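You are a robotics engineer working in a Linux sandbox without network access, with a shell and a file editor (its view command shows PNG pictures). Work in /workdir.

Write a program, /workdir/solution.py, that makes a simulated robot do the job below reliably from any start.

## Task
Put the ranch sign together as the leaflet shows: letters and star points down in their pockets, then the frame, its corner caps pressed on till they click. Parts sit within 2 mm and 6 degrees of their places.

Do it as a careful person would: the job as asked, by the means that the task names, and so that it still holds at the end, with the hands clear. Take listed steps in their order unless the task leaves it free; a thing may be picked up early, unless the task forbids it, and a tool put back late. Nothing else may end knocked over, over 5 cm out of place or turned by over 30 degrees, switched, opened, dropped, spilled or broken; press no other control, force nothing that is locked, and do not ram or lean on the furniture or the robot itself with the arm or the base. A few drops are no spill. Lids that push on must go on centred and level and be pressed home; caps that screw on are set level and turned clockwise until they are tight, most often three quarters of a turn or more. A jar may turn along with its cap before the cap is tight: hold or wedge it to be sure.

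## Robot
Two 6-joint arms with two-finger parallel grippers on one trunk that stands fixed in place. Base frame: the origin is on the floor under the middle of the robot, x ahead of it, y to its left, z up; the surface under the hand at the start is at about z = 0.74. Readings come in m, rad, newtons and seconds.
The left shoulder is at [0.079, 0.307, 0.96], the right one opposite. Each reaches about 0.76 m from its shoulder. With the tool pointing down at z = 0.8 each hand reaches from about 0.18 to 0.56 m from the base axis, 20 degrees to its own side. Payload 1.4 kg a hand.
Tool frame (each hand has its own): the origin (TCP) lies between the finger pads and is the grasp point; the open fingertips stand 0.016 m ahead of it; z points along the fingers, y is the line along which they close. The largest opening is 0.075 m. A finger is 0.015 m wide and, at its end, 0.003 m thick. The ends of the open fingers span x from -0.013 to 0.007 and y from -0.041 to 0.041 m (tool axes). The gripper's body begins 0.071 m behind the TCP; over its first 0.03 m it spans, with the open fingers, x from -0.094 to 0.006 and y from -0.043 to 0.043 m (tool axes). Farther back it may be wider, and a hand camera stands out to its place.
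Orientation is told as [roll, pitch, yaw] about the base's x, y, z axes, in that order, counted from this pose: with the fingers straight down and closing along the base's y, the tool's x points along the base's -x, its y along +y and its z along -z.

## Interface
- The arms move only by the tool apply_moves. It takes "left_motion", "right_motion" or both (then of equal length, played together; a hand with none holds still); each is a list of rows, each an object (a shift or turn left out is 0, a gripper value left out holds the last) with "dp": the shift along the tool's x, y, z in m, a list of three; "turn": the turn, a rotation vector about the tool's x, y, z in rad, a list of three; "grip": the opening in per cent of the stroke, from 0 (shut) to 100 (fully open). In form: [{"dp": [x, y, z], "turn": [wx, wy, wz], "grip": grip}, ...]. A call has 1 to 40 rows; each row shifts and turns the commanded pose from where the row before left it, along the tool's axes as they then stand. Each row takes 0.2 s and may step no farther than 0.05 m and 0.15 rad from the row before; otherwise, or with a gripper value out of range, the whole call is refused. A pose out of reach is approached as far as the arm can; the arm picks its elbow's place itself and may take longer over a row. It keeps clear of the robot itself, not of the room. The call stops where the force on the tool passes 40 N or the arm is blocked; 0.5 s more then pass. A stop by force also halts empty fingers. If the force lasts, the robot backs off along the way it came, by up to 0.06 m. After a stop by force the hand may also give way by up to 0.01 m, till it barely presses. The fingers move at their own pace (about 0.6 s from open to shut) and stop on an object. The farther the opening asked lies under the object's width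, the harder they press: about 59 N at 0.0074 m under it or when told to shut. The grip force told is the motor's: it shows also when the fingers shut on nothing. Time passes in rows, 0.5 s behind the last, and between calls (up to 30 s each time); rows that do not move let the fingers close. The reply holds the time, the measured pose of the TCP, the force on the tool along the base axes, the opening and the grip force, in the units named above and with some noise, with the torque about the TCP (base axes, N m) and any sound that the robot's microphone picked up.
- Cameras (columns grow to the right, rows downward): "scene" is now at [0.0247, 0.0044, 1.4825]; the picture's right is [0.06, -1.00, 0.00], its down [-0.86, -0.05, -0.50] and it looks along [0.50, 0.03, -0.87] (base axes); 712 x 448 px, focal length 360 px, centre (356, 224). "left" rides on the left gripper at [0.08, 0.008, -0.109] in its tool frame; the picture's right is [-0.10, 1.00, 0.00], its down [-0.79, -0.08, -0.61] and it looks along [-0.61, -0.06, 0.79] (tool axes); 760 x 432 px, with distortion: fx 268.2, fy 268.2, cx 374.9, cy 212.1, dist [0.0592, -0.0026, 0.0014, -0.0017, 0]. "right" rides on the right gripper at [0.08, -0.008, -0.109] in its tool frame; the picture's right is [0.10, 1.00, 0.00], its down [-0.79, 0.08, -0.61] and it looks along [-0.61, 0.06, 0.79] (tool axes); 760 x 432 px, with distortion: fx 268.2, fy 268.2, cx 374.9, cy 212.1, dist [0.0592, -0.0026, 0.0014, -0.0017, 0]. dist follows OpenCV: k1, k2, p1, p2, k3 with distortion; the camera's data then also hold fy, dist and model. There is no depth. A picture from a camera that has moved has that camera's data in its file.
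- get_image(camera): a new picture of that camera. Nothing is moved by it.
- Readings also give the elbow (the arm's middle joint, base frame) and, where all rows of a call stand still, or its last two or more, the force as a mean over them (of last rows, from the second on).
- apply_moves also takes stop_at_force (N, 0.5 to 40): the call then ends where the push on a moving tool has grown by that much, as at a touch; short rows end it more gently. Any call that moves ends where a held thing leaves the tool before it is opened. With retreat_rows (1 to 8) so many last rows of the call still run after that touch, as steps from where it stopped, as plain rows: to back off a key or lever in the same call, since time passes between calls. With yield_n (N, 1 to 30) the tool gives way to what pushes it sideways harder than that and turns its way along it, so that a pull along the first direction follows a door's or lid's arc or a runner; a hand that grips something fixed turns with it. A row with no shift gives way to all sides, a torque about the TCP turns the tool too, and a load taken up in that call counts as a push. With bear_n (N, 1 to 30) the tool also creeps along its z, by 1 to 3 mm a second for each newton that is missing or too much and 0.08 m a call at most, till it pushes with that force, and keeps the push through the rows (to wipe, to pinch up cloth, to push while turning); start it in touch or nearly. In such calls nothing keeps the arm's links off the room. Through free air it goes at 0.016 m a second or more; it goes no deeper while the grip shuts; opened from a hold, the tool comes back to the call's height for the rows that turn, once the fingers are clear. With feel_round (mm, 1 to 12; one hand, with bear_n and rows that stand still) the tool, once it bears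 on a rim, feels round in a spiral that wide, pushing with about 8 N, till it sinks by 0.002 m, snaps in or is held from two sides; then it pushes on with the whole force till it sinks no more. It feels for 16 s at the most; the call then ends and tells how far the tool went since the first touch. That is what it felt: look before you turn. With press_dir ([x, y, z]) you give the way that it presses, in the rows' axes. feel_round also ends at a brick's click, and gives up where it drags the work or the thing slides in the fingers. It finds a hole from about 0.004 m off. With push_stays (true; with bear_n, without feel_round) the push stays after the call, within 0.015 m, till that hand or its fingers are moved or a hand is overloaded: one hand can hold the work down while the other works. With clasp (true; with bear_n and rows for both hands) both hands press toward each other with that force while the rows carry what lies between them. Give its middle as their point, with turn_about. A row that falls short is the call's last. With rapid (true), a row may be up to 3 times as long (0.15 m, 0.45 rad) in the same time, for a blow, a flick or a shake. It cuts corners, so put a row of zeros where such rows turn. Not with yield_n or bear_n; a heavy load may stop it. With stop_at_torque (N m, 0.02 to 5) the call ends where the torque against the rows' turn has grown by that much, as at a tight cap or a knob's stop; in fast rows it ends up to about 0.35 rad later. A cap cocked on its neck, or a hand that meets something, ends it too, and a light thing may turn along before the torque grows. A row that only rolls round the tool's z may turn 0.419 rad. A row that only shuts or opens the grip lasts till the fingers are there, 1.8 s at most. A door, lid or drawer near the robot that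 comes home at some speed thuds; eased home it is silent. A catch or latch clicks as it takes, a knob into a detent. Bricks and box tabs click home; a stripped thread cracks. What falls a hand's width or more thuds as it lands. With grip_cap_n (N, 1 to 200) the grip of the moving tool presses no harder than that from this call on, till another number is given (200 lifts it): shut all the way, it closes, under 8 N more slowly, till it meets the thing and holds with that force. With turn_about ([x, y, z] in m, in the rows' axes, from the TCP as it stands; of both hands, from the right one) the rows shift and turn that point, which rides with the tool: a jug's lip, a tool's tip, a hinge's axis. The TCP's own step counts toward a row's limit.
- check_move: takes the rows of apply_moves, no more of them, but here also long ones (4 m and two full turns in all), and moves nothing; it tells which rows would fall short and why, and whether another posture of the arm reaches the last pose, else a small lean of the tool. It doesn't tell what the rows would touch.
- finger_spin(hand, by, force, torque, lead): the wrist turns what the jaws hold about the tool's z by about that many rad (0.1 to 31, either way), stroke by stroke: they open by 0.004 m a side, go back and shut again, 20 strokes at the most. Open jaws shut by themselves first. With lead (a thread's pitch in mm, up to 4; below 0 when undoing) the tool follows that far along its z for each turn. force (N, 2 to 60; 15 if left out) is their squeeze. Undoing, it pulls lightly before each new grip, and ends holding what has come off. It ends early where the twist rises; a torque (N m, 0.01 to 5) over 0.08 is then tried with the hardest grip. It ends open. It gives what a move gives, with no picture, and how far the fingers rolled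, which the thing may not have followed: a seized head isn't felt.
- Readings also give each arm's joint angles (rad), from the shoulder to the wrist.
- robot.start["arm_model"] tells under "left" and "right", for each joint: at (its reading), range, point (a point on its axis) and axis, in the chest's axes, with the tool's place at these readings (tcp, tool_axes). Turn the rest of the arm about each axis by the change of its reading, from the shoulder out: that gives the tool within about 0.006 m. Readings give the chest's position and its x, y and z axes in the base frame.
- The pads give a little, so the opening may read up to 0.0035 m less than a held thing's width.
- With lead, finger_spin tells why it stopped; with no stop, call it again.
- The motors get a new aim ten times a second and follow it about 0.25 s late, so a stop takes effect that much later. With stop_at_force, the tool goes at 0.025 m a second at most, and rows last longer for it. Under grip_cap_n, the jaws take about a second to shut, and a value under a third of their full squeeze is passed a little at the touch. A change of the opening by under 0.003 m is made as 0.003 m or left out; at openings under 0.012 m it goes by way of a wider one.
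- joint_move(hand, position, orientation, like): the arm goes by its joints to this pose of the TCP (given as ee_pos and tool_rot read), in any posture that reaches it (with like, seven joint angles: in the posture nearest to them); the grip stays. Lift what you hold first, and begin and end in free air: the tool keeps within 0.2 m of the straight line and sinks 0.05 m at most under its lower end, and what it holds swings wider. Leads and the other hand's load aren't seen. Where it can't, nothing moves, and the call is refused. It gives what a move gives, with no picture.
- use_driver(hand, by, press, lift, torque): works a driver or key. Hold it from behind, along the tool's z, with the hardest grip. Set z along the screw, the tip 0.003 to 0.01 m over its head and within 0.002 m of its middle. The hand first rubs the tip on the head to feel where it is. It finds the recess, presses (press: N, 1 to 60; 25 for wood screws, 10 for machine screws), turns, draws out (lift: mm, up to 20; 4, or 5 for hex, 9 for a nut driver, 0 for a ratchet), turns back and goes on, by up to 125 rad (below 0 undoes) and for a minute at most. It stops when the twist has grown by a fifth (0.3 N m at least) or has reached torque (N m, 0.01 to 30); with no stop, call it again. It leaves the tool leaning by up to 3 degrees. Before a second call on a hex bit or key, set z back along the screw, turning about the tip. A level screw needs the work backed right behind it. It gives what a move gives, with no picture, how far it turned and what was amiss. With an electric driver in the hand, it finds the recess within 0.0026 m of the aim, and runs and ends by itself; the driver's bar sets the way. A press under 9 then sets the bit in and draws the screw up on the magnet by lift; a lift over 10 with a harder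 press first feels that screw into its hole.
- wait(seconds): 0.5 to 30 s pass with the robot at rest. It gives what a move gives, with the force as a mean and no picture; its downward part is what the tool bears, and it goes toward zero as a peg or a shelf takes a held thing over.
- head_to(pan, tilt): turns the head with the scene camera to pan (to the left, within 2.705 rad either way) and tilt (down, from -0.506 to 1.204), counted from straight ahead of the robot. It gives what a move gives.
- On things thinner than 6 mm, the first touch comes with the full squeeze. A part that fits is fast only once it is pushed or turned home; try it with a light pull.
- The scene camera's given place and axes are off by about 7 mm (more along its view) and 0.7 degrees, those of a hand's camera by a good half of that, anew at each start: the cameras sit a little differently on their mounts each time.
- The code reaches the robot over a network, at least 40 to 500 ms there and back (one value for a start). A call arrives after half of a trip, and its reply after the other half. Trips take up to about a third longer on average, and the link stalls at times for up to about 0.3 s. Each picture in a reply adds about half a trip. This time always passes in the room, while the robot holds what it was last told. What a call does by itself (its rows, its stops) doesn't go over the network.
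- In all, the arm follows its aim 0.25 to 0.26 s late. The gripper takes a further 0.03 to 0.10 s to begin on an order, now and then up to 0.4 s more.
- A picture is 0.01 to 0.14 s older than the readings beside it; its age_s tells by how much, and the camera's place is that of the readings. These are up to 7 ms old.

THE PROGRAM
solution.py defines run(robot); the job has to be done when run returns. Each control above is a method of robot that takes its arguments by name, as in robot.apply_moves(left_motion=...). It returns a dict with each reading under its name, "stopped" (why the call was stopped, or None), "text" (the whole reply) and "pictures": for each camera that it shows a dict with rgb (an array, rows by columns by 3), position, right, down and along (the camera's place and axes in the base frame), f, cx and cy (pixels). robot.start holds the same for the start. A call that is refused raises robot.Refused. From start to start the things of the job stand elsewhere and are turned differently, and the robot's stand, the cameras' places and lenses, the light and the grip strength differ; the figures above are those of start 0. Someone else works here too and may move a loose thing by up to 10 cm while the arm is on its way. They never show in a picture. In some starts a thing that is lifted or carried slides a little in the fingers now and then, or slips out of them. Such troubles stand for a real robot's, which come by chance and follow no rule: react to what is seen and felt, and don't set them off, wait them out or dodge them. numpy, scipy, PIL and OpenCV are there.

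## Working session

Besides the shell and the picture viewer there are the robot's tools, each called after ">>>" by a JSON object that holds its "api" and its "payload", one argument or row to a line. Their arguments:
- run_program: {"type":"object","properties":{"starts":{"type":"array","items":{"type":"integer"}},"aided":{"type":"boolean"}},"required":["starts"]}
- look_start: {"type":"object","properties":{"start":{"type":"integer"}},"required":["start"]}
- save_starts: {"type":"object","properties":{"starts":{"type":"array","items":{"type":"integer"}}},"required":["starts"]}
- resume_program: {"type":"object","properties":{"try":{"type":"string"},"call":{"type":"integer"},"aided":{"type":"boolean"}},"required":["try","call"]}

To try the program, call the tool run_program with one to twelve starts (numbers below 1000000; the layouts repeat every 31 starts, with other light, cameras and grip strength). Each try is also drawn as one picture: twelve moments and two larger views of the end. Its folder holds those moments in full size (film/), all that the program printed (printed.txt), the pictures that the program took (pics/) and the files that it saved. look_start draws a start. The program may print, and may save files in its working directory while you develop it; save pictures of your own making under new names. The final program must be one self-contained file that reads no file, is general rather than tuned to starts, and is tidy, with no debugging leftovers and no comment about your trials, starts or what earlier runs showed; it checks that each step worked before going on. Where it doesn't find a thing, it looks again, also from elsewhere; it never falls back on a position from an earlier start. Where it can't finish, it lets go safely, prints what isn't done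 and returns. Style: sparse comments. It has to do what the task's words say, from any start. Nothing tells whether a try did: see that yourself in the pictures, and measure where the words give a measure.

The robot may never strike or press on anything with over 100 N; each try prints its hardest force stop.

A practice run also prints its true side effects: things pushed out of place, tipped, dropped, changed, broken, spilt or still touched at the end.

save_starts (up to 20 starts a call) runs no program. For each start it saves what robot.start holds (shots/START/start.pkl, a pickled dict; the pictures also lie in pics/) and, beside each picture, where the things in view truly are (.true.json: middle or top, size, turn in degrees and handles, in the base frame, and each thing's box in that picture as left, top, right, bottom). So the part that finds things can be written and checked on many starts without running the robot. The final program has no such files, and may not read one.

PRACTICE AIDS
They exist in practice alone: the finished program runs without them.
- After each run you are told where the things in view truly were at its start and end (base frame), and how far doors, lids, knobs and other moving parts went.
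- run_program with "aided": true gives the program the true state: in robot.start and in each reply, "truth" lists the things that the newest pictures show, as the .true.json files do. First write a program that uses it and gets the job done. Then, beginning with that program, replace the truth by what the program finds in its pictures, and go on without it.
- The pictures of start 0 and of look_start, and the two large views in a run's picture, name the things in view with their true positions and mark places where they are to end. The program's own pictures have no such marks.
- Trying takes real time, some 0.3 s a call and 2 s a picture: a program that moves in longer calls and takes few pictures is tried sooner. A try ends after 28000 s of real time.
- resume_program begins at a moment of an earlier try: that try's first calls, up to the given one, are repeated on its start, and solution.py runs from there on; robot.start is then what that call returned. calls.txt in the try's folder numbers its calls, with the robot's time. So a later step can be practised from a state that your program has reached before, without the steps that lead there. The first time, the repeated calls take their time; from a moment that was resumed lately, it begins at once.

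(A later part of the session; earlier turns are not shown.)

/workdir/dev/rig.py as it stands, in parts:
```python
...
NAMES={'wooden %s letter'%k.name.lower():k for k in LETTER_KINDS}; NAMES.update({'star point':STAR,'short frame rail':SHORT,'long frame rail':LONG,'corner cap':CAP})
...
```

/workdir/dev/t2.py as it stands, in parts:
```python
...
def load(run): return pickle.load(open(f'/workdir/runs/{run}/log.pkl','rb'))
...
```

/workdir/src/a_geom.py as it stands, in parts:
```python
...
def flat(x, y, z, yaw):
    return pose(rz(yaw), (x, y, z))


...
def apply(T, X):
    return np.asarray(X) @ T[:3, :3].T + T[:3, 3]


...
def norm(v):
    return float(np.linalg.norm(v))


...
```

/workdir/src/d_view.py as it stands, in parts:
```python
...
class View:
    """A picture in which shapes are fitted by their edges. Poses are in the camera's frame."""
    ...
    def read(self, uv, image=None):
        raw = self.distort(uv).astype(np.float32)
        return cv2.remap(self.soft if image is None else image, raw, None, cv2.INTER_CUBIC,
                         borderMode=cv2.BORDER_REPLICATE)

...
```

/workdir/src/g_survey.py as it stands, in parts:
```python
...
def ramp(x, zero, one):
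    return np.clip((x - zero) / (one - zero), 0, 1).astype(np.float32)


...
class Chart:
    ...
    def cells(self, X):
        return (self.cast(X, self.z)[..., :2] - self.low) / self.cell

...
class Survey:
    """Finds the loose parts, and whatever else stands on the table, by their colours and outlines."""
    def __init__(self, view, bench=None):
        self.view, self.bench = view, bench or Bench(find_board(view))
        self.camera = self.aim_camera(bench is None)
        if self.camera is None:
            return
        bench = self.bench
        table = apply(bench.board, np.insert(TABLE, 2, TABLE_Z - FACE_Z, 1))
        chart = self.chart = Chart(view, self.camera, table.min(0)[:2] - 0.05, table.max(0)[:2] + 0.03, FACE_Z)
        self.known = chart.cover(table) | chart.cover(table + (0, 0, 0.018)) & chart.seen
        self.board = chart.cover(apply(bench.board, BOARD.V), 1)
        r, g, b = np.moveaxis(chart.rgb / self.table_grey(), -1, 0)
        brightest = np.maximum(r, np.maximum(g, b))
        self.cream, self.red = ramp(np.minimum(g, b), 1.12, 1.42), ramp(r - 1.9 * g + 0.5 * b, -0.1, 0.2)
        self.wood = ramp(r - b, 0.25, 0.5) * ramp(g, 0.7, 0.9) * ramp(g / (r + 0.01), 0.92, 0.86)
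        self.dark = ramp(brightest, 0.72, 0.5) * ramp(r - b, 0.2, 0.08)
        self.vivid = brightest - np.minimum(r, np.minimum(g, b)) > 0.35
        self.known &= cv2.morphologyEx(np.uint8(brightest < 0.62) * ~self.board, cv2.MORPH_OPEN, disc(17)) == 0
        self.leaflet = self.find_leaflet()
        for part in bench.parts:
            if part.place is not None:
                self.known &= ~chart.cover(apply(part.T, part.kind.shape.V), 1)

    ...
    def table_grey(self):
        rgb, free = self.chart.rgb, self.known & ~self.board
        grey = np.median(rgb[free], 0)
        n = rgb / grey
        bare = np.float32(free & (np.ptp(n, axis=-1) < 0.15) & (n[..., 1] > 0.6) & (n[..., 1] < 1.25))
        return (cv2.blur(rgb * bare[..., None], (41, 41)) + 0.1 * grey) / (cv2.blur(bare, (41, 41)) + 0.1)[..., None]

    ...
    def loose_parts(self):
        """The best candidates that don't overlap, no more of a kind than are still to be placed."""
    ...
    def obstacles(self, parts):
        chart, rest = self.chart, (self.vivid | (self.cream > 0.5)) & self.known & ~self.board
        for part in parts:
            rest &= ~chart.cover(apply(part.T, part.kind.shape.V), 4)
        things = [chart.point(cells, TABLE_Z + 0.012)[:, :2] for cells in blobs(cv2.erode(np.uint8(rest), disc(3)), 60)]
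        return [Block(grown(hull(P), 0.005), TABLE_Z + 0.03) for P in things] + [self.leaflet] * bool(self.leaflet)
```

```bash
cd /workdir; cat src/h_plan.py; cat solution.py; cat dev/rig.py dev/common.py dev/s5.py dev/s3.py dev/t1.py dev/t2.py
```

```text
# ---------------------------------------------------------------- grasps

PAD = np.array([(6.3, 15.5), (-4.5, 15.5), (-17.5, 1.6), (-52, -41), (6.3, -41)])
LEANS = (-15, 0, 10, 20, 28, 35, 41, 46)
RISE = 0.045


def hand_points():
    """Points on the hand (tool axes), and the way each goes as the jaws open."""
    points = []
    for z in (15.5, 11, 6, 0, -8, -18, -30, -45, -60):
        back = np.interp(-z, -PAD[1:4, 1], PAD[1:4, 0])
        thick = np.interp(-z, (-15.5, 12, 54), (2.8, 7.4, 25))
        points += [(x, way * t, z, way) for x in np.linspace(back, 6.3, 4) for t in (0, thick) for way in (-1, 1)]
    points += [(x, y, z, 0) for x in (-94, -45, 6) for y in (-50, 0, 50) for z in (-68, -120)]
    points += [(x, y, z, 0) for x in (66, 98) for y in (-24, 0, 24) for z in (-102, -130)]
    points += [(35, y, -125, 0) for y in (-15, 15)]
    points = np.array(points, float)
    return points[:, :3] * MM, np.outer(points[:, 3], (0, 0.5, 0))


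HAND_POINTS, HAND_OPENS = hand_points()


class Grasp:
    """A way to hold a part: the tool's pose in the part's frame, from figures in mm and degrees."""

    def __init__(self, x, y, heading, width, tip, top, lean, bank, cost):
        self.lean, self.bank, self.width = lean * DEG, bank * DEG, width * MM
        ahead, up = ((PAD * (-1, 1)) @ rz(-self.lean)[:2, :2] * (1, -1)).T
        low = up.min()
        cut = [ahead[k - 1] + (ahead[k] - ahead[k - 1]) * (h - up[k - 1]) / (up[k] - up[k - 1])
               for h in [low + 0.55 * (top - tip)] for k in range(len(up)) if (up[k] > h) != (up[k - 1] > h)]
        height = tip + abs(np.sin(self.bank)) * (width / 2 + 3)
        self.T = (flat(x * MM, y * MM, height * MM, heading * DEG) @ pose(rx(self.bank))
                  @ tool((-np.mean(cut) * MM, 0, -low * MM), 0, self.lean))
        self.cost = cost + (lean / 40) ** 2 + abs(bank) / 4


def grasp_table(pinches, tip, top, banks=(0,)):
    return [Grasp(x, y, heading + turn, width, tip, top, lean, bank, cost) for x, y, heading, width, cost in pinches
            for turn in (0, 180) for lean in LEANS for bank in banks]


UPRIGHTS = [(0, 0, 90, 40, 0), (14.5, 0, 0, 52, 0.6), (-14.5, 0, 0, 52, 0.6)]
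GRASPS = {kind: grasp_table(pinches, 7.5, 18) for kind, pinches in zip(LETTER_KINDS, (
    [(-1, 10, 90, 38, 0.2), (-14.5, 0, 0, 52, 0.6)], [(-s * 1.9, -19.8, 90 + s * 15.1, 40.5, 0.3) for s in (-1, 1)], UPRIGHTS,
    [(0, 13, 90, 40, 0.4), (0, -13, 90, 40, 0.4), (0, 0, 0, 52, 0)], UPRIGHTS))}
GRASPS[STAR] = grasp_table([(-s * 1.5, -3.5, 90 + s * 17.7, 20.8, 0) for s in (-1, 1)], 9, 17)


def blocks_of(bench, without=()):
    B = bench.board
    blocks = [Block(outline_at(box(179, 133) * MM, B), FACE_Z - 0.008),
              Block(outline_at(box(160, 114) * MM, B), FACE_Z - 0.001),
              Block(box(0.165, 0.43), 0.895)]
    blocks += [Block(outline_at(circle(4, x, y, 8) * MM, B), FACE_Z + PIN_TOP * MM) for x, y in PINS]
    blocks += [Block(outline_at(p.kind.outline, p.T), p.T[2, 3] + p.kind.height)
               for p in bench.parts if p not in without]
    return blocks + bench.others


def room(blocks, T, opening):
    """The hand's clearance at T; what isn't a fingertip is held to a wider berth."""
    X = apply(T, HAND_POINTS + HAND_OPENS * opening)
    berth = np.where(HAND_POINTS[:, 2] < -0.02, 0.005, 0)
    gap = X[:, 2] - TABLE_Z + 0.002
    for block in blocks:
        if norm(block.middle - T[:2, 3]) < block.radius + 0.18:
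            gap = np.minimum(gap, block.gap(X))
    return (gap - berth).min()


def strain(arm, T):
    """What it costs the arm to work at these tool poses; infinite where it can't."""
    cost = 0
    for lift in (0, RISE):
        q, slack = arm.body.rough(shift(z=lift) @ T)
        margin = np.minimum(q - JOINT_LOW, JOINT_HIGH - q).min(-1)
        cost = cost + np.where((slack < 0.005) | (margin < 0.05), np.inf,
                               np.maximum(1 - slack / 0.04, 0) ** 2 + np.maximum(1 - margin / 0.25, 0) ** 2)
    return cost


def twins(kind, T):
    """The poses in which the part looks the same."""
    turns = np.arange(0, 2 * np.pi - 1e-6, kind.period or 15 * DEG)
    return np.array([T @ pose(rz(a)) for a in turns])


class Entry:
    """A way into a pocket: tilted, one corner first, which then slides against its walls (mm and degrees).

    The part rises from that corner steeply in the direction across, and gently in the direction along.
    """

    def __init__(self, corner, across, along, steep=10, gentle=4, off=3.5):
        self.corner, self.across, self.along = (np.array([*v, 0.0]) for v in (np.array(corner) * MM, across, along))
        slope = (steep * self.across + gentle * self.along) * DEG
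        self.tilt, self.off = np.array([slope[1], -slope[0], 0]), off * MM

    def pose(self, across, along, height, tilt, yaw=0.0):
        """The part's pose in its place's frame; height is the corner's, above the board's face."""
        spot = self.corner + self.off * (across * self.across + along * self.along) + (0, 0, (POCKET + height) * MM)
        return to_pose(np.r_[spot, tilt * self.tilt + (0, 0, yaw * DEG)]) @ shift(*-self.corner)


def corners(x, y, sides=(-1, 1)):
    return [((a * x, b * y), (-a, 0), (0, -b)) for a in sides for b in (-1, 1)]


ENTRIES = dict(zip(LETTER_KINDS, (
    corners(20, 26, (-1,)) + [((18, 19), (-1, 0), (0, -1))],
    [((a * x, y), (-0.966 * a, -0.26), (-0.26 * a * b, 0.966 * b)) for a in (-1, 1) for x, y, b in ((21, -26, 1), (7, 26, -1))],
    corners(20, 26), corners(20, 18), corners(20, 26))))
ENTRIES[STAR] = [((0, -23), (0, 1), (0, 0)), ((0, 23), (0, -1), (0, 0)), ((10.9, -8.2), (-1, 0), (0, 0)), ((-10.9, -8.2), (1, 0), (0, 0))]
import sys; sys.path.insert(0,'/workdir/dev')
from rig import *
def run(robot):
    g=Logged(robot); out=sys.stdout; sys.stdout=open('out.txt','w')
    try: job(g)
    finally: g.save(); sys.stdout.close(); sys.stdout=out
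def job(robot):
    rng=np.random.default_rng(int(os.getcwd().split('start')[-1]))
    link,arms,bench=setup(robot); arm=arms['right']
    for part in sorted(bench.parts,key=lambda p:rng.random()):
        if part.kind not in ENTRIES or link.now['clock']>520: continue
        d=None
        for place in rng.permutation(len(part.kind.places)):
            if place not in bench.placed(part.kind) and d is None: d=direct(arm,bench,part,place); at=place
        if d is None: continue
        c,g,P=d
        if not pick(arm,bench,part,g,P): continue
        G=bench.goal(part.kind,at); blocks=blocks_of(bench,[part]); good=False
        for rep in range(5):
            opts=[(k,e) for k,e in enumerate(Entry(*a) for a in ENTRIES[part.kind]) if np.isfinite(strain(arm,G@e.pose(1,1,-2,1)@inv(arm.grasp))) and room(blocks,G@e.pose(0,0,-4,1)@inv(arm.grasp),arm.width)>0]
            if not opts: print('no entry'); break
            k,e=opts[rng.integers(len(opts))]
            T=G@e.pose(1,1,14,1)@inv(arm.grasp)
            if rep==0: arm.travel(T,.795)
            else: arm.go(G@shift(z=.014)@inv(arm.grasp),.01); arm.go(T)
            robot.tag='hover'; E,s=measure(arm,bench,G@e.pose(1,1,14,1)); print(' hover',len(robot.log),s)
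            back=inv(arm.grasp); corner=apply(arm.grasp,e.corner); mid=arm.grasp[:3,3]; R=G[:3,:3]; side=np.cross(e.across,(0,0,1))
            def step(rows,state,fa,fl,fz,point=corner,fs=0): return rows,G@e.pose(*state)@back,R@(-fa*e.across-fl*e.along+fs*side+(0,0,-fz)),point
            flat_=(0,0,-POCKET,0)
            phases=[[step(5,(1,1,-1,1),0,0,0),step(2,(1,1,-1.2,1),0,0,2.5)],
                    [step(4,(0,1,-2.5,1),3,.5,2.5)],[step(4,(0,0,-4,1),1.5,3.5,3)],
                    [step(5,(0,0,-POCKET,.4),2,2,4),step(3,flat_,0,0,5,mid)],
                    [step(2,flat_+(y,),a,0,6,mid,b) for y,a,b in((2,-2.5,0),(-2,0,2.5),(-2,2.5,0),(2,0,-2.5))]+[step(3,flat_,0,0,1,mid)]]
            o=[]; last=None
            for ph in phases:
                st=arm.work(([(1,)+last[1:]] if last else [])+ph) if last is None else work_on(arm,last,ph); last=ph[-1]
                X=apply(inv(G)@arm.at@arm.grasp,e.corner)-e.corner; o.append('(%.1f %.1f %.1f)'%(X@e.across*1e3,X@(e.along if e.along.any() else side)*1e3,X[2]*1e3))
                if st: break
            robot.tag='seated'; z,Pc=arm.body.z.copy(),arm.body.P.copy(); arm.body.P[21:,21:]+=np.diag(spread(1,1,1,.3,.3,.3)**2)
            E,s=measure(arm,bench,G); good=E[2,3]<1.5*MM and tilt_of(E)<3*DEG
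            print('  TRY',part,k,'OK' if good else 'FAIL',*o,s)
            arm.body.z,arm.body.P=z,Pc
            if rep>=2 and good: break
        arm.grip(g.width+.005); part.T=G if good else arm.at@arm.grasp; part.place=at if good else None; arm.held=None
        arm.go(shift(z=.04)@arm.at)
        s=Sight(bench,arm); b=s.board(2); f=s.lying(part,2,2); print('  left',round(f.share,2),mmdeg(inv(G)@f.T))
def work_on(arm,last,ph):
    f=arm.follow
    arm.follow=lambda path,loads,**o:f(path[1:],loads[1:],**o)
    try: return arm.work([(1,)+last[1:]]+ph)
    finally: del arm.follow
from common import *
class Logged:
    def __init__(s,robot):
        s.robot,s.log,s.t0,s.tag=robot,[],time.time(),''; s.start=robot.start; s.Refused=robot.Refused; s.extra=lambda:None
    def __getattr__(s,name):
        def f(**k):
            r=getattr(s.robot,name)(**k)
            s.log.append(dict(name=name,args=k,reply=r,tag=s.tag,extra=s.extra()))
            if r.get('stopped'): print('   STOP',r['stopped'][:150])
            if r.get('sound'): print('   SOUND',r['sound'])
            return r
        return f
    def save(s):
        pickle.dump(s.log,open('log.pkl','wb')); print('real',round(time.time()-s.t0),'cpu',round(time.process_time()))
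NAMES={'wooden %s letter'%k.name.lower():k for k in LETTER_KINDS}; NAMES.update({'star point':STAR,'short frame rail':SHORT,'long frame rail':LONG,'corner cap':CAP})
def rectify(v,cam,z,x0,x1,y0,y1,cell):
    X,Y=np.meshgrid(np.arange(x0,x1,cell),np.arange(y0,y1,cell))
    P=apply(inv(cam),np.stack([X,Y,np.full(X.shape,z)],-1)); uv=v.project(P)
    return v.read(uv),v.inside(uv)&(P[...,2]>0)
PARK={'left':tool([.2,.5,.95],0.9),'right':tool([.26,-.38,.95],-.3)}
def mmdeg(T): return (to_vec(T)/spread(1,1,1,1,1,1)).round(1)
def setup(robot,sides=('right',)):
    link=Link(robot); arms={h:Arm(link,h) for h in PARK}
    for h in arms: arms[h].jump(PARK[h])
    link.call('head_to',pan=0.,tilt=.95); v=link.picture('scene'); cam=v.told
    im,ok=rectify(v,cam,FACE_Z,.25,.75,-.25,.45,.004)
    r,g,b=np.moveaxis(im,-1,0); m=((r>1.3*b)&(r>1.12*g)&ok).astype('f4')
    sc=cv2.blur(m,(66,89),borderType=0); j,i=np.unravel_index(sc.argmax(),sc.shape)
    bench=Bench(flat(round((.25+i*.004-.385)/.05)*.05+.385,round((-.25+j*.004)/.05)*.05,FACE_Z,-np.pi/2))
    seen=[]
    for t in list(robot.start['truth'])+list(robot.log[-1]['reply'].get('truth',[])):
        if t['name'] in NAMES and not any(norm(np.array(t['centre'])-c)<.01 for c in seen):
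            seen.append(np.array(t['centre'])); bench.parts.append(Part(NAMES[t['name']],flat(*t['centre'][:2],TABLE_Z,t['yaw']*DEG)))
    print('board',bench.board[:3,3])
    for h in sides:
        arm=arms[h]; d=bench.board[:2,3]-arm.body.shoulder[:2]; a=np.arctan2(d[1],d[0]); D=norm(d); first=True
        for rad,z,dh,lean in((min(D-.12,.42),.89,0,0),(min(D-.05,.47),.84,.7*arm.sign,0),(min(D,.58),.83,0,.55),(min(D-.05,.47),.84,-.7*arm.sign,0)):
            T=tool([*(arm.body.shoulder[:2]+rad*d/D),z],a+dh,lean); arm.travel(T,.80)
            s=Sight(bench,arm)
            if first: print('hand',s.own_hand()); first=False
            A=arm.at; ok=s.board(8); print('cal',ok and round(s.board_fit.share,2),mmdeg(inv(A)@arm.at))
    return link,arms,bench
def direct(arm,bench,part,place,grasps=None):
    blocks=blocks_of(bench,[part]); out=[]
    for g in grasps or GRASPS[part.kind]:
        for P in twins(part.kind,part.T):
            c=g.cost+strain(arm,P@g.T)+(strain(arm,bench.goal(part.kind,place)@g.T) if place is not None else 0)
            if np.isfinite(c): out.append((c,len(out),g,P))
    for c,_,g,P in sorted(out):
        if room(blocks,P@g.T,g.width+.012)>.002 and (place is None or room(blocks,bench.goal(part.kind,place)@g.T,g.width+.005)>.001): return c,g,P
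def pick(arm,bench,part,g,P,force=200,spare=.012):
    part.T=P; arm.travel(shift(z=RISE)@P@g.T,.795,g.width+spare)
    s=Sight(bench,arm); b=s.board(1); f=s.lying(part)
    if f.share<.45: f=s.lying(part,14,12)
    o=f'pick {part} {arm.side} lean {g.lean/DEG:.0f} w {g.width*1e3:.0f} b {b} {f.share:.2f} {mmdeg(inv(P)@f.T)[[0,1,5]]}'
    if f.share<.45: print(o,'LOST'); return False
    part.T=f.T; T=f.T@g.T
    arm.go(T,.015); e=mmdeg(inv(f.T)@arm.at@inv(g.T))
    arm.grip(0,force); arm.held=part; arm.grasp=tidy(inv(arm.at)@f.T)
    arm.go(shift(z=.02)@arm.at); s=Sight(bench,arm); f=s.in_hand(spread(3,3,1.5,1.5,1.5,4),(16,8,3,2))
    print(o,'down',e[:3],'held',arm.width,round(f.share,2),mmdeg(inv(arm.grasp)@f.T)); arm.grasp=f.T
    return True
def measure(arm,bench,G,sig=spread(.7,.7,.7,.7,1.5,1)):
    s=Sight(bench,arm); b=s.board(2); f=s.in_hand(sig)
    if f.share<.5: f=max(f,s.in_hand(spread(3,3,3,5,5,5),(16,8,3,2)),key=lambda f:f.share)
    slip=mmdeg(inv(arm.grasp)@f.T); arm.grasp=f.T
    E=inv(G)@arm.at@arm.grasp
    return E,f'{mmdeg(E).round(1)} b{s.board_fit.share if b else 0:.2f} p{f.share:.2f} slip {abs(slip[:3]).max():.1f}/{abs(slip[3:]).max():.1f}'
import os
os.environ['OMP_NUM_THREADS']=os.environ['OPENBLAS_NUM_THREADS']='1'
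import glob,pickle,time,json,sys
for _f in sorted(glob.glob('/workdir/src/*.py')): exec(compile(open(_f).read(),_f,'exec'))
np.set_printoptions(suppress=True,precision=4,linewidth=200)
def save(n,im): cv2.imwrite('/workdir/view/'+n+'.png',np.ascontiguousarray(np.clip(im,0,255).astype('u1')[...,::-1]) if im.ndim==3 else im)
def pics(run):
    L=pickle.load(open(f'/workdir/runs/{run}/log.pkl','rb')); out={}
    for i,l in enumerate(L):
        if l['name']=='get_image':
            c=l['args']['camera']; p=dict(l['reply']['pictures'][c]); p.update(cam=c,tag=l.get('tag'),state=l['state'],cmd=l.get('cmd')); out[i]=p
    return out
def overlay(v,items,scale=2,roi=None,col=(0,255,255)):
    ids,_,_=v.paint(items)
    x0,y0,x1,y1=roi or (0,0,v.w,v.h)
    U,V=np.meshgrid((np.arange(int((x1-x0)*scale))+.5)/scale-.5+x0,(np.arange(int((y1-y0)*scale))+.5)/scale-.5+y0)
    im=v.read(np.stack([U,V],-1),v.rgb)
    k=ids[np.round((V+.5)*FINE-.5).astype(int).clip(0,ids.shape[0]-1),np.round((U+.5)*FINE-.5).astype(int).clip(0,ids.shape[1]-1)]
    e=(k!=np.roll(k,1,0))|(k!=np.roll(k,1,1)); e&=((np.arange(e.shape[0])[:,None]//2+np.arange(e.shape[1])//2)%2==0)
    im[e]=col; return im
def montage(t,n):
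    t=list(t)
    while len(t)%n: t.append(t[0]*0)
    return np.vstack([np.hstack(t[j:j+n]) for j in range(0,len(t),n)])
def label(im,s): return cv2.putText(np.ascontiguousarray(np.clip(im,0,255).astype('u1')),str(s),(4,16),0,.5,(255,255,0),1)
from t2 import *
S=pickle.load(open(sys.argv[1],'rb'))
def truth(n):
    out=[]
    for f in glob.glob(f'/workdir/shots/{n%31}/pics/*.true.json'):
        for t in json.load(open(f))['things']:
            if t['name'] in NAMES and not any(norm(np.array(t['centre'])-o['centre'])<.01 for o in out): out.append(t)
    return out
t=[]
for k,p in S.items():
    t0=time.time(); s=Survey(View(p))
    if s.camera is None: print(k,'no board'); continue
    P=s.loose_parts(); O=s.obstacles(P); dt=time.time()-t0; err=[]; bad=[]
    for tr in truth(int(k.split('start')[1])):
        kind=NAMES[tr['name']]; c=[q for q in P if q.kind is kind]
        q=min(c,key=lambda q:norm(q.T[:2,3]-tr['centre'][:2])) if c else None
        if q is None or norm(q.T[:2,3]-tr['centre'][:2])>.03: bad.append(('miss',kind.name,tr['centre'][:2])); continue
        a=wrap(yaw_of(q.T)-tr['yaw']*DEG,kind.period)/DEG if kind.period else 0; err.append([*(q.T[:2,3]-tr['centre'][:2])*1e3,a])
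        if abs(a)>12: bad.append((kind.name,round(a),round(q.score,2)))
    err=np.array(err); L=s.leaflet
    print(k,len(P),len(O),'%.1fs'%dt,'err',err.mean(0)[:2].round(),abs(err-np.median(err,0))[:,:2].max(0).round(),'minscore',[round(min([q.score for q in P if q.kind in ks]or[0]),2).__float__().__round__(2) for ks in(LETTER_KINDS,[STAR],[CAP],[SHORT,LONG])],L and (round(L.top,2).item(),round(np.arcsin(L.slope[0][2])/DEG)),*bad)
    im=np.clip(s.chart.rgb*(0.5+0.5*s.known[...,None]),0,255).astype('u1').copy()
    for q in P: cv2.polylines(im,[np.round(s.chart.cells(apply(q.T,np.insert(q.kind.outline,2,q.kind.height,1)))).astype('i4')],True,(0,255,0))
    for b in O: im[abs(b.beside(s.chart.xy))<.0015]=(255,0,255)
    t.append(label(np.ascontiguousarray(im.transpose(1,0,2)[::-1,::-1][:375,:675]),k))
n=int(sys.argv[2]) if len(sys.argv)>2 else 0
save('a',montage(t[n:n+6],2))
from t2 import *
S={}
for run in sorted(os.listdir('../runs')):
    if not os.path.exists(f'../runs/{run}/log.pkl') or run[:3] in('005','011'): continue
    for l in load(run)[:8]:
        if l['name']=='get_image' and l['args']['camera']=='scene':
            S[run]=l['reply']['pictures']['scene']; break
pickle.dump(S,open('surveys.pkl','wb')); print(list(S))
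save('a',montage([label(S[k]['rgb'],k) for k in ('007_start11','007_start12','007_start19','012_start24')],2))
from common import *
import sys
def mont(run,idx,n=2,scale=1,roi=None):
    t=[]
    for i in idx:
        f=glob.glob(f'/workdir/runs/{run}/pics/{i:03d}_*.png')[0]
        im=cv2.imread(f)[...,::-1]
        if roi: im=im[roi[1]:roi[3],roi[0]:roi[2]]
        im=cv2.resize(im,None,fx=scale,fy=scale,interpolation=cv2.INTER_CUBIC)
        t.append(label(im,i))
    save('a',montage(t,n))
if __name__=='__main__':
    mont(sys.argv[1],[int(a) for a in sys.argv[2].split(',')],*[eval(a) for a in sys.argv[3:]])
from rig import *
def load(run): return pickle.load(open(f'/workdir/runs/{run}/log.pkl','rb'))
if __name__=='__main__':
    t=[]
    for run,idx in eval(sys.argv[1]):
        L=load(run)
        for i in idx:
            while L[i]['name']!='get_image': i-=1
            im=list(L[i]['reply']['pictures'].values())[0]['rgb'][110:270,290:470]
            t.append(label(cv2.resize(im,None,fx=2,fy=2,interpolation=cv2.INTER_CUBIC),f'{run[-7:]} {i}'))
    save('a',montage(t,4))
```

View /workdir/start0/pics/000_scene.png

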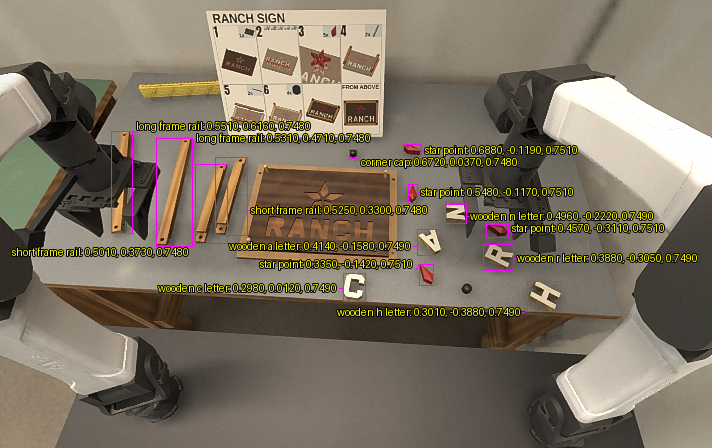

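```bash
cd /workdir/dev; cat > lay.py <<'E'
from rig import *
def truth(n):
    out=[]
    for f in sorted(glob.glob(f'/workdir/shots/{n%31}/pics/*.true.json')):
        for t in json.load(open(f))['things']:
            if 'centre' in t and not any(o['name']==t['name'] and norm(np.array(t['centre'])-o['centre'])<.01 for o in out): out.append(t)
    return out
if __name__=='__main__':
    print(sorted(os.listdir('/workdir/shots')))
    for t in truth(0): print({k:v for k,v in t.items() if k not in('box',)})
    for n in range(31):
        T=truth(n); from collections import Counter
        c=Counter(NAMES[t['name']].name if t['name'] in NAMES else t['name'] for t in T)
        print(n,sum(t['name'] in NAMES for t in T),[k for k in c if k not in [K.name for K in KINDS]])
E
python lay.py
```

```text
['0', '1', '10', '11', '12', '13', '14', '15', '16', '17', '18', '19', '2', '20', '21', '22', '23', '24', '25', '26', '27', '28', '29', '3', '30', '4', '5', '6', '7', '8', '9']
{'name': 'wooden r letter', 'centre': [0.388, -0.305, 0.749], 'size': [0.04, 0.052, 0.018], 'yaw': -28.0, 'tilt': 0, 'foot_top_z': [0.74, 0.758]}
{'name': 'wooden a letter', 'centre': [0.414, -0.158, 0.749], 'size': [0.042, 0.052, 0.018], 'yaw': 118.0, 'tilt': 0, 'foot_top_z': [0.74, 0.758]}
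{'name': 'wooden n letter', 'centre': [0.496, -0.222, 0.749], 'size': [0.04, 0.052, 0.018], 'yaw': 176.0, 'tilt': 0, 'foot_top_z': [0.74, 0.758]}
{'name': 'wooden c letter', 'centre': [0.298, 0.012, 0.749], 'size': [0.04, 0.052, 0.018], 'yaw': -97.0, 'tilt': 0, 'foot_top_z': [0.74, 0.758]}
{'name': 'wooden h letter', 'centre': [0.301, -0.388, 0.749], 'size': [0.04, 0.052, 0.018], 'yaw': 150.0, 'tilt': 0, 'foot_top_z': [0.74, 0.758]}
{'name': 'star point', 'centre': [0.457, -0.311, 0.751], 'size': [0.022, 0.046, 0.023], 'yaw': -25.0, 'tilt': 0, 'foot_top_z': [0.74, 0.763]}
{'name': 'star point', 'centre': [0.548, -0.117, 0.751], 'size': [0.022, 0.046, 0.023], 'yaw': -91.0, 'tilt': 0, 'foot_top_z': [0.74, 0.763]}
{'name': 'star point', 'centre': [0.667, -0.356, 0.751], 'size': [0.022, 0.046, 0.023], 'yaw': 26.0, 'tilt': 0, 'foot_top_z': [0.74, 0.763]}
{'name': 'star point', 'centre': [0.335, -0.142, 0.751], 'size': [0.022, 0.046, 0.023], 'yaw': -59.0, 'tilt': 0, 'foot_top_z': [0.74, 0.763]}
{'name': 'star point', 'centre': [0.688, -0.119, 0.751], 'size': [0.022, 0.046, 0.023], 'yaw': 162.0, 'tilt': 0, 'foot_top_z': [0.74, 0.763]}
{'name': 'short frame rail', 'centre': [0.525, 0.33, 0.748], 'size': [0.228, 0.022, 0.016], 'yaw': 180.0, 'tilt': 0, 'foot_top_z': [0.74, 0.756]}
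{'name': 'long frame rail', 'centre': [0.531, 0.471, 0.748], 'size': [0.32, 0.022, 0.016], 'yaw': 7.0, 'tilt': 0, 'foot_top_z': [0.74, 0.756]}
{'name': 'short frame rail', 'centre': [0.501, 0.373, 0.748], 'size': [0.228, 0.022, 0.016], 'yaw': 1.0, 'tilt': 0, 'foot_top_z': [0.74, 0.756]}
{'name': 'long frame rail', 'centre': [0.551, 0.616, 0.748], 'size': [0.32, 0.022, 0.016], 'yaw': -162.0, 'tilt': 0, 'foot_top_z': [0.74, 0.756]}
{'name': 'corner cap', 'centre': [0.672, 0.037, 0.748], 'size': [0.02, 0.02, 0.016], 'yaw': 157.0, 'tilt': 0, 'foot_top_z': [0.74, 0.756]}
{'name': 'corner cap', 'centre': [0.493, -0.39, 0.748], 'size': [0.02, 0.02, 0.016], 'yaw': 66.0, 'tilt': 0, 'foot_top_z': [0.74, 0.756]}
0 16 []
1 16 []
2 16 []
3 16 []
4 16 []
5 16 []
6 16 []
7 16 []
8 16 []
9 16 []
10 16 []
11 16 []
12 16 []
13 16 []
14 16 []
15 16 []
16 16 []
17 16 []
18 16 []
19 16 []
20 16 []
21 16 []
22 16 []
23 16 []
24 16 []
25 16 []
26 16 []
27 16 []
28 16 []
29 16 []
30 16 []
```

```bash
cd /workdir/dev; python - <<'E'
import re
p='/workdir/src/g_survey.py'; s=open(p).read()
s=s.replace("self.wood = ramp(r - b, 0.25, 0.5) * ramp(g, 0.7, 0.9) * ramp(g / (r + 0.01), 0.92, 0.86)","self.wood = ramp(r - b, 0.25, 0.5) * ramp(g, 0.7, 0.9) * ramp(b / (g + 0.01), 0.36, 0.46)")
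open(p,'w').write(s)
E
cat > s6.py <<'E'
from lay import *
S=pickle.load(open('surveys.pkl','rb'))
for k,p in S.items():
    s=Survey(View(p)); ch=s.chart; n=ch.rgb/s.table_grey(); T=truth(int(k.split('start')[1])); o=[]
    for tr in T:
        if tr['name']=='long frame rail':
            X=apply(flat(*tr['centre'][:2],.756,tr['yaw']*DEG),np.array([(x,y,0) for x in np.linspace(-.12,.12,20) for y in np.linspace(-.03,.03,31)]))
            c=np.round(ch.cells(X)).astype(int); c=c[(c>=0).all(1)&(c<n.shape[1::-1]).all(1)]; v=n[c[:,1],c[:,0]]; v=v[v[:,0]-v[:,2]>.4]
            if len(v): o.append(np.percentile(v,70,axis=0).round(2))
    y=n[(n[...,1]-n[...,2]>.75)&s.known&(n[...,0]<1.2*n[...,1])]
    print(k,np.median(ch.rgb[s.known],0).round(),*o,'yellow',len(y),np.median(y,0).round(2) if len(y) else '')
E
python s6.py
```

```text
006_start0 [128. 120. 105.] [1.59 1.26 0.83] [1.57 1.22 0.79] yellow 517 [1.7  1.5  0.69]
006_start4 [127. 122. 109.] [1.79 1.41 0.96] [1.7  1.33 0.9 ] yellow 520 [1.71 1.51 0.7 ]
007_start11 [134. 130. 125.] [1.52 1.19 0.82] [1.6  1.25 0.83] yellow 453 [1.71 1.5  0.72]
007_start12 [136. 136. 126.] [1.71 1.34 0.9 ] [1.58 1.25 0.83] yellow 478 [1.68 1.5  0.7 ]
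007_start17 [85. 86. 80.] [1.76 1.36 0.93] [1.66 1.29 0.86] yellow 424 [1.7  1.48 0.69]
007_start19 [126. 123. 108.] [1.81 1.43 0.95] [1.74 1.36 0.92] yellow 410 [1.67 1.46 0.65]
007_start2 [141. 135. 127.] [1.6  1.27 0.91] [1.57 1.23 0.83] yellow 405 [1.68 1.48 0.7 ]
007_start26 [165. 156. 142.] [1.41 1.18 0.82] [1.52 1.28 0.9 ] yellow 27 [1.6  1.48 0.71]
007_start6 [112. 106. 101.] [1.69 1.32 0.88] [1.6  1.24 0.83] yellow 558 [1.73 1.52 0.71]
007_start7 [115. 114. 102.] [1.63 1.27 0.85] [1.5  1.15 0.78] yellow 542 [1.73 1.5  0.7 ]
008_start18 [150. 147. 137.] [1.47 1.21 0.83] [1.49 1.2  0.82] yellow 149 [1.57 1.41 0.65]
008_start29 [166. 164. 167.] [1.45 1.24 0.83] [1.39 1.26 0.87] yellow 166 [1.54 1.47 0.71]
009_start3 [130. 126. 119.] [1.61 1.26 0.83] [1.57 1.23 0.82] yellow 512 [1.74 1.52 0.72]
010_start24 [152. 138. 119.] [1.51 1.24 0.86] [1.47 1.21 0.82] yellow 274 [1.52 1.4  0.62]
010_start28 [156. 153. 142.] [1.51 1.23 0.83] [1.47 1.18 0.8 ] yellow 213 [1.64 1.47 0.69]
010_start4 [127. 122. 109.] [1.8  1.41 0.96] [1.71 1.34 0.89] yellow 500 [1.7  1.49 0.69]
012_start13 [113. 111. 103.] [1.64 1.27 0.85] [1.59 1.21 0.81] yellow 633 [1.75 1.53 0.72]
012_start24 [152. 138. 119.] [1.51 1.24 0.86] [1.47 1.21 0.82] yellow 274 [1.52 1.4  0.62]
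012_start3 [130. 126. 119.] [1.61 1.26 0.83] [1.57 1.24 0.83] yellow 521 [1.73 1.52 0.72]
012_start4 [127. 122. 109.] [1.8  1.41 0.96] [1.71 1.34 0.89] yellow 500 [1.7  1.49 0.69]
```

```bash
cd /workdir/dev; python - <<'E'
p='/workdir/src/g_survey.py'; s=open(p).read()
s=s.replace("ramp(b / (g + 0.01), 0.36, 0.46)","ramp(np.abs(b / (g + 0.01) - 0.68), 0.17, 0.1)")
open(p,'w').write(s)
E
python s5.py surveys.pkl 3 2>&1 | cut -c1-220
```

```text
006_start0 18 3 0.9s err [-4. 14.] [8. 2.] minscore [0.95, 0.93, 0.87, 0.78] (1.0, 29)
006_start4 18 4 1.0s err [-0.  2.] [10.  3.] minscore [0.95, 0.94, 0.68, 0.78] (1.0, 30)
007_start11 18 3 0.9s err [-3.  5.] [7. 4.] minscore [0.92, 0.91, 0.84, 0.79] (1.0, 30)
007_start12 18 4 0.9s err [-3. -3.] [5. 4.] minscore [0.84, 0.94, 0.64, 0.8] (1.0, 30) ('miss', 'cap', [0.191, -0.278])
007_start17 18 4 0.9s err [ 5. -5.] [7. 3.] minscore [0.92, 0.88, 0.82, 0.79] (1.0, 30)
007_start19 17 3 0.8s err [6. 2.] [6. 2.] minscore [0.92, 0.93, 0.86, 0.8] (1.0, 30) ('miss', 'star point', [0.487, -0.526])
007_start2 18 3 0.8s err [ 4. -5.] [5. 2.] minscore [0.92, 0.9, 0.85, 0.8] (1.0, 29)
007_start26 18 3 0.8s err [-1.  1.] [6. 3.] minscore [0.95, 0.89, 0.83, 0.78] (1.0, 30)
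007_start6 18 3 0.9s err [3. 1.] [10.  3.] minscore [0.93, 0.93, 0.84, 0.79] (1.0, 30)
007_start7 18 3 1.0s err [12.  7.] [4. 2.] minscore [0.94, 0.93, 0.87, 0.78] (1.0, 30)
008_start18 18 3 0.8s err [-6. 15.] [12.  3.] minscore [0.92, 0.95, 0.88, 0.79] (1.0, 29)
008_start29 18 4 1.0s err [7. 4.] [5. 3.] minscore [0.66, 0.91, 0.83, 0.78] (1.0, 29)
009_start3 18 3 0.8s err [ 1. -8.] [13.  3.] minscore [0.92, 0.94, 0.87, 0.83] (1.0, 30)
010_start24 18 3 0.9s err [0. 5.] [13.  2.] minscore [0.93, 0.93, 0.83, 0.78] (1.0, 31)
010_start28 17 4 0.8s err [-5.  1.] [13.  2.] minscore [0.92, 0.87, 0.85, 0.81] (1.0, 29) ('miss', 'R', [0.409, -0.521])
010_start4 18 4 1.0s err [-0.  1.] [10.  3.] minscore [0.94, 0.92, 0.67, 0.77] (1.0, 30)
012_start13 18 3 0.8s err [ 8. -3.] [6. 2.] minscore [0.91, 0.93, 0.67, 0.81] (1.0, 29) ('miss', 'cap', [0.305, -0.343])
012_start24 18 3 0.8s err [0. 5.] [13.  2.] minscore [0.93, 0.93, 0.83, 0.78] (1.0, 31)
012_start3 18 3 0.9s err [ 1. -8.] [13.  3.] minscore [0.92, 0.94, 0.87, 0.83] (1.0, 30)
012_start4 18 4 1.0s err [-0.  1.] [10.  3.] minscore [0.94, 0.92, 0.67, 0.77] (1.0, 30)
```

View /workdir/view/a.png

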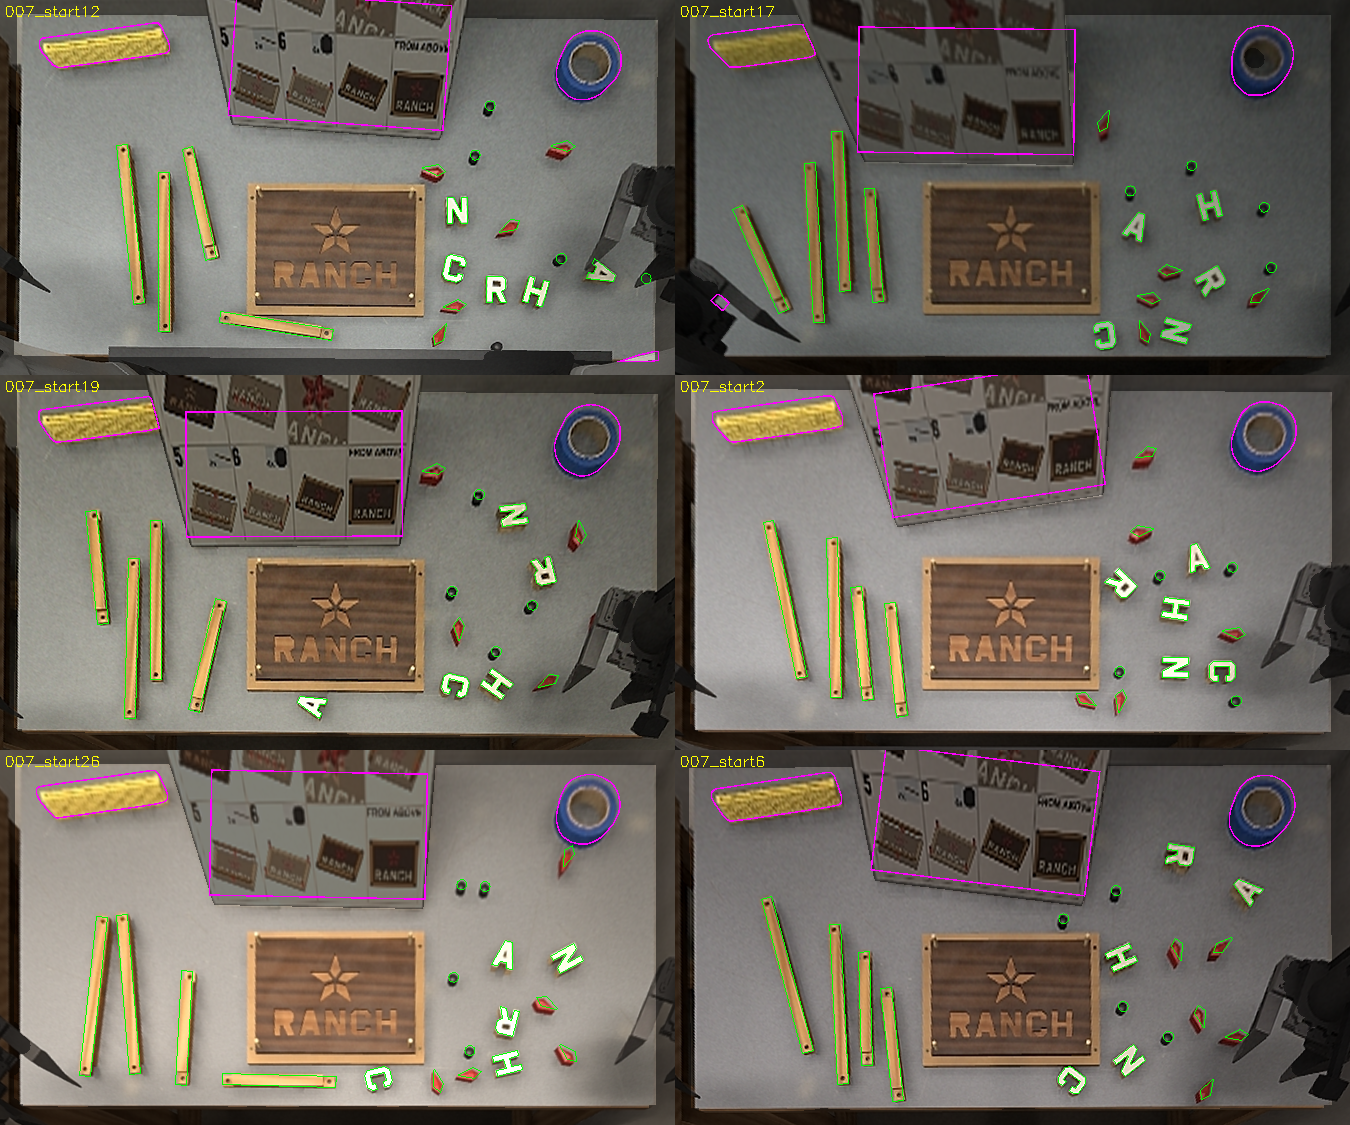

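```bash
cd /workdir/dev; cat > lay2.py <<'E'
from lay import *
out={}
for n in range(31):
    st=pickle.load(open(f'/workdir/shots/{n}/start.pkl','rb')); s=Survey(View(st['pictures']['scene']))
    if s.camera is None: print(n,'no board'); continue
    P=s.loose_parts(); O=s.obstacles(P); B=s.bench.board
    snap=np.array([round((B[0,3]-.385)/.05)*.05+.385,round(B[1,3]/.05)*.05]); d=snap-B[:2,3]
    parts=[(NAMES[t['name']].name,*t['centre'][:2],t['yaw']*DEG) for t in truth(n)]
    for q in P:
        if q.kind is CAP and q.score>.75 and sum(p[0]=='cap' for p in parts)<4 and all(norm(q.T[:2,3]+d-p[1:3])>.02 for p in parts): parts.append(('cap',*(q.T[:2,3]+d),0))
    out[n]=dict(board=snap,parts=parts,others=[b.__dict__ for b in O if b.slope is not None or b.middle[0]>snap[0]+.25])
    far=[(p[0],np.round(p[1:3],3).tolist(),round(p[3]/DEG),round(norm(np.array(p[1:3])-(.06,-.3)),3),round(norm(np.array(p[1:3])-(.06,.3)),3)) for p in parts if min(norm(np.array(p[1:3])-(.06,s*.3)) for s in(-1,1))>.66]
    print(n,snap.round(3),len(parts),len(out[n]['others']),s.leaflet is not None,*far)
pickle.dump(out,open('layouts.pkl','wb'))
E
python lay2.py
```

```text
0 [0.485 0.1  ] 17 3 True ('cap', [0.672, 0.037], 157, 0.699, 0.666)
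1 [0.435 0.05 ] 18 6 False
2 [0.435 0.05 ] 18 4 False ('star point', [0.762, -0.216], 23, 0.707, 0.871)
3 [0.435 0.   ] 18 3 False
4 [0.385 0.05 ] 17 3 False
5 [0.485 0.15 ] 16 3 False ('long rail', [0.642, 0.625], -2, 1.093, 0.667)
6 [0.485 0.   ] 17 4 False ('R', [0.764, -0.339], 171, 0.705, 0.951)
7 [0.535 0.1  ] 18 5 False ('star point', [0.765, -0.179], -49, 0.715, 0.852) ('long rail', [0.675, 0.596], -40, 1.087, 0.683)
8 [0.435 0.   ] 18 4 False
9 [0.435 0.1  ] 18 3 True
10 [0.435 0.1  ] 18 4 False
11 [0.485 0.1  ] 18 3 False ('star point', [0.789, -0.166], 101, 0.741, 0.865)
12 [0.385 0.05 ] 16 3 False
13 [0.385 0.05 ] 16 4 False
14 [0.435 0.05 ] 16 3 False
15 [0.435 0.   ] 17 4 False ('cap', [0.85, 0.049], 0, 0.864, 0.829)
16 [0.435 0.1  ] 18 4 False
17 [0.485 0.2  ] 18 5 False ('star point', [0.725, 0.011], -114, 0.734, 0.725)
18 [0.485 0.15 ] 17 3 False ('H', [0.737, -0.191], 139, 0.686, 0.836) ('cap', [0.742, -0.088], 0, 0.715, 0.785)
19 [0.485 0.   ] 16 4 False ('star point', [0.784, -0.192], 7, 0.732, 0.875) ('cap', [0.744, -0.286], 175, 0.684, 0.901)
20 [0.485 0.15 ] 17 4 False ('star point', [0.72, -0.304], -62, 0.66, 0.895)
21 [0.385 0.2  ] 18 5 False
22 [0.385 0.15 ] 17 4 False ('cap', [0.792, 0.096], 0, 0.832, 0.759)
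23 [0.385 0.05 ] 18 4 False
24 [0.385 0.   ] 17 3 True
25 [0.435 0.15 ] 18 4 True
26 [0.485 0.1  ] 18 5 False ('star point', [0.752, -0.36], 71, 0.695, 0.956) ('cap', [0.707, -0.154], 0, 0.663, 0.791)
27 [0.385 0.1  ] 17 3 True
28 [0.435 0.   ] 17 4 False
29 [0.485 0.1  ] 18 3 False ('R', [0.739, -0.162], -149, 0.693, 0.821)
30 [0.435 0.1  ] 17 5 False
```

```bash
cd /workdir; df -h . | tail -1; du -sh runs; ls runs/012_start3 runs/012_start3/pics | head -20; cat runs/012_start3/pics/005*.json | head -c 900; echo; python - <<'E'
import pickle
L=pickle.load(open('/workdir/runs/012_start3/log.pkl','rb'))
for l in L[:3]+L[30:33]: print(l['name'],{k:(v if k not in('pictures','truth','text') else '..') for k,v in l['reply'].items()} if l is L[30] or l is L[31] else '', l['reply'].get('text','')[:700] if l is L[30] else '')
E
grep -h "TRY" runs/012_*/out.txt | grep star | awk '{print $4,$5}' | sort | uniq -c; grep -h STOP runs/0*/out.txt runs/0*/printed.txt | cut -c1-140 | sort | uniq -c | sort -rn | head
```

```text
/dev/vda        252G  2.5G   79G   3% /
875M	runs
runs/012_start3:
calls.txt
film
film.png
log.pkl
out.txt
pics
printed.txt
solution.py

runs/012_start3/pics:
000_left.json
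000_left.png
000_right.json
000_right.png
000_scene.json
000_scene.png
004_scene.json
004_scene.png
006_right.json

joint_move  
joint_move  
head_to  
get_image {'stopped': None, 'text': '..', 'taken': '', 'truth': '..', 'pictures': '..'} taken
apply_moves {'stopped': None, 'text': '..', 'clock': 60.5, 'left_ee_pos': [0.2001, 0.5016, 0.9508], 'left_tool_rot': [0.003, 0.0, 0.902], 'left_contact_force': [0.3, 0.3, 0.3], 'left_wrist_torque': [0.01, -0.01, -0.01], 'left_gripper_width': 0.075, 'left_grip_force': 0.1, 'left_joint angles': [-0.953, 0.073, 0.0, 1.866, 1.203, 1.574, -0.051], 'left_elbow': [0.0831, 0.3321, 1.223], 'right_ee_pos': [0.3836, 0.1175, 0.7847], 'right_tool_rot': [0.072, -0.492, 1.572], 'right_contact_force': [-2.3, 0.1, 3.9], 'right_wrist_torque': [-0.12, 0.03, 0.04], 'right_gripper_width': 0.0509, 'right_grip_force': 53.4, 'right_joint angles': [0.845, 1.0, 0.0, 1.138, 0.67, 1.194, -0.682], 'right_elbow': [0.221, -0.1191, 1.1032], "right joints allow a turn about the tool's z of": [2.793, -1.396], 'chest position': [-0.0002, -0.0, 0.9601], 'chest axes': [[1.0, 0.0, 0.0], [0.0, 1.0, 0.0], [0.0, 0.0, 1.0]], 'head pan, tilt': [0.002, 0.949], 'truth': '..', 'pictures': '..'} 
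apply_moves  
     11 0 FAIL
      7 0 OK
      4 1 FAIL
      4 1 OK
      7 2 FAIL
      7 2 OK
      4 3 FAIL
      4 3 OK
      1    STOP stopped in row 3 (right hand): the force on the tool passed its limit at 40 N (the readings are from after the stop); the commanded 
      1    STOP stopped in row 22 (right hand): the force on the tool passed its limit at 40 N (the readings are from after the stop); the commanded
      1    STOP stopped in row 2 (left hand): the force on the tool passed its limit at 40 N (the readings are from after the stop); the commanded pcat: 'runs/012_start3/pics/005*.json': No such file or directory
```

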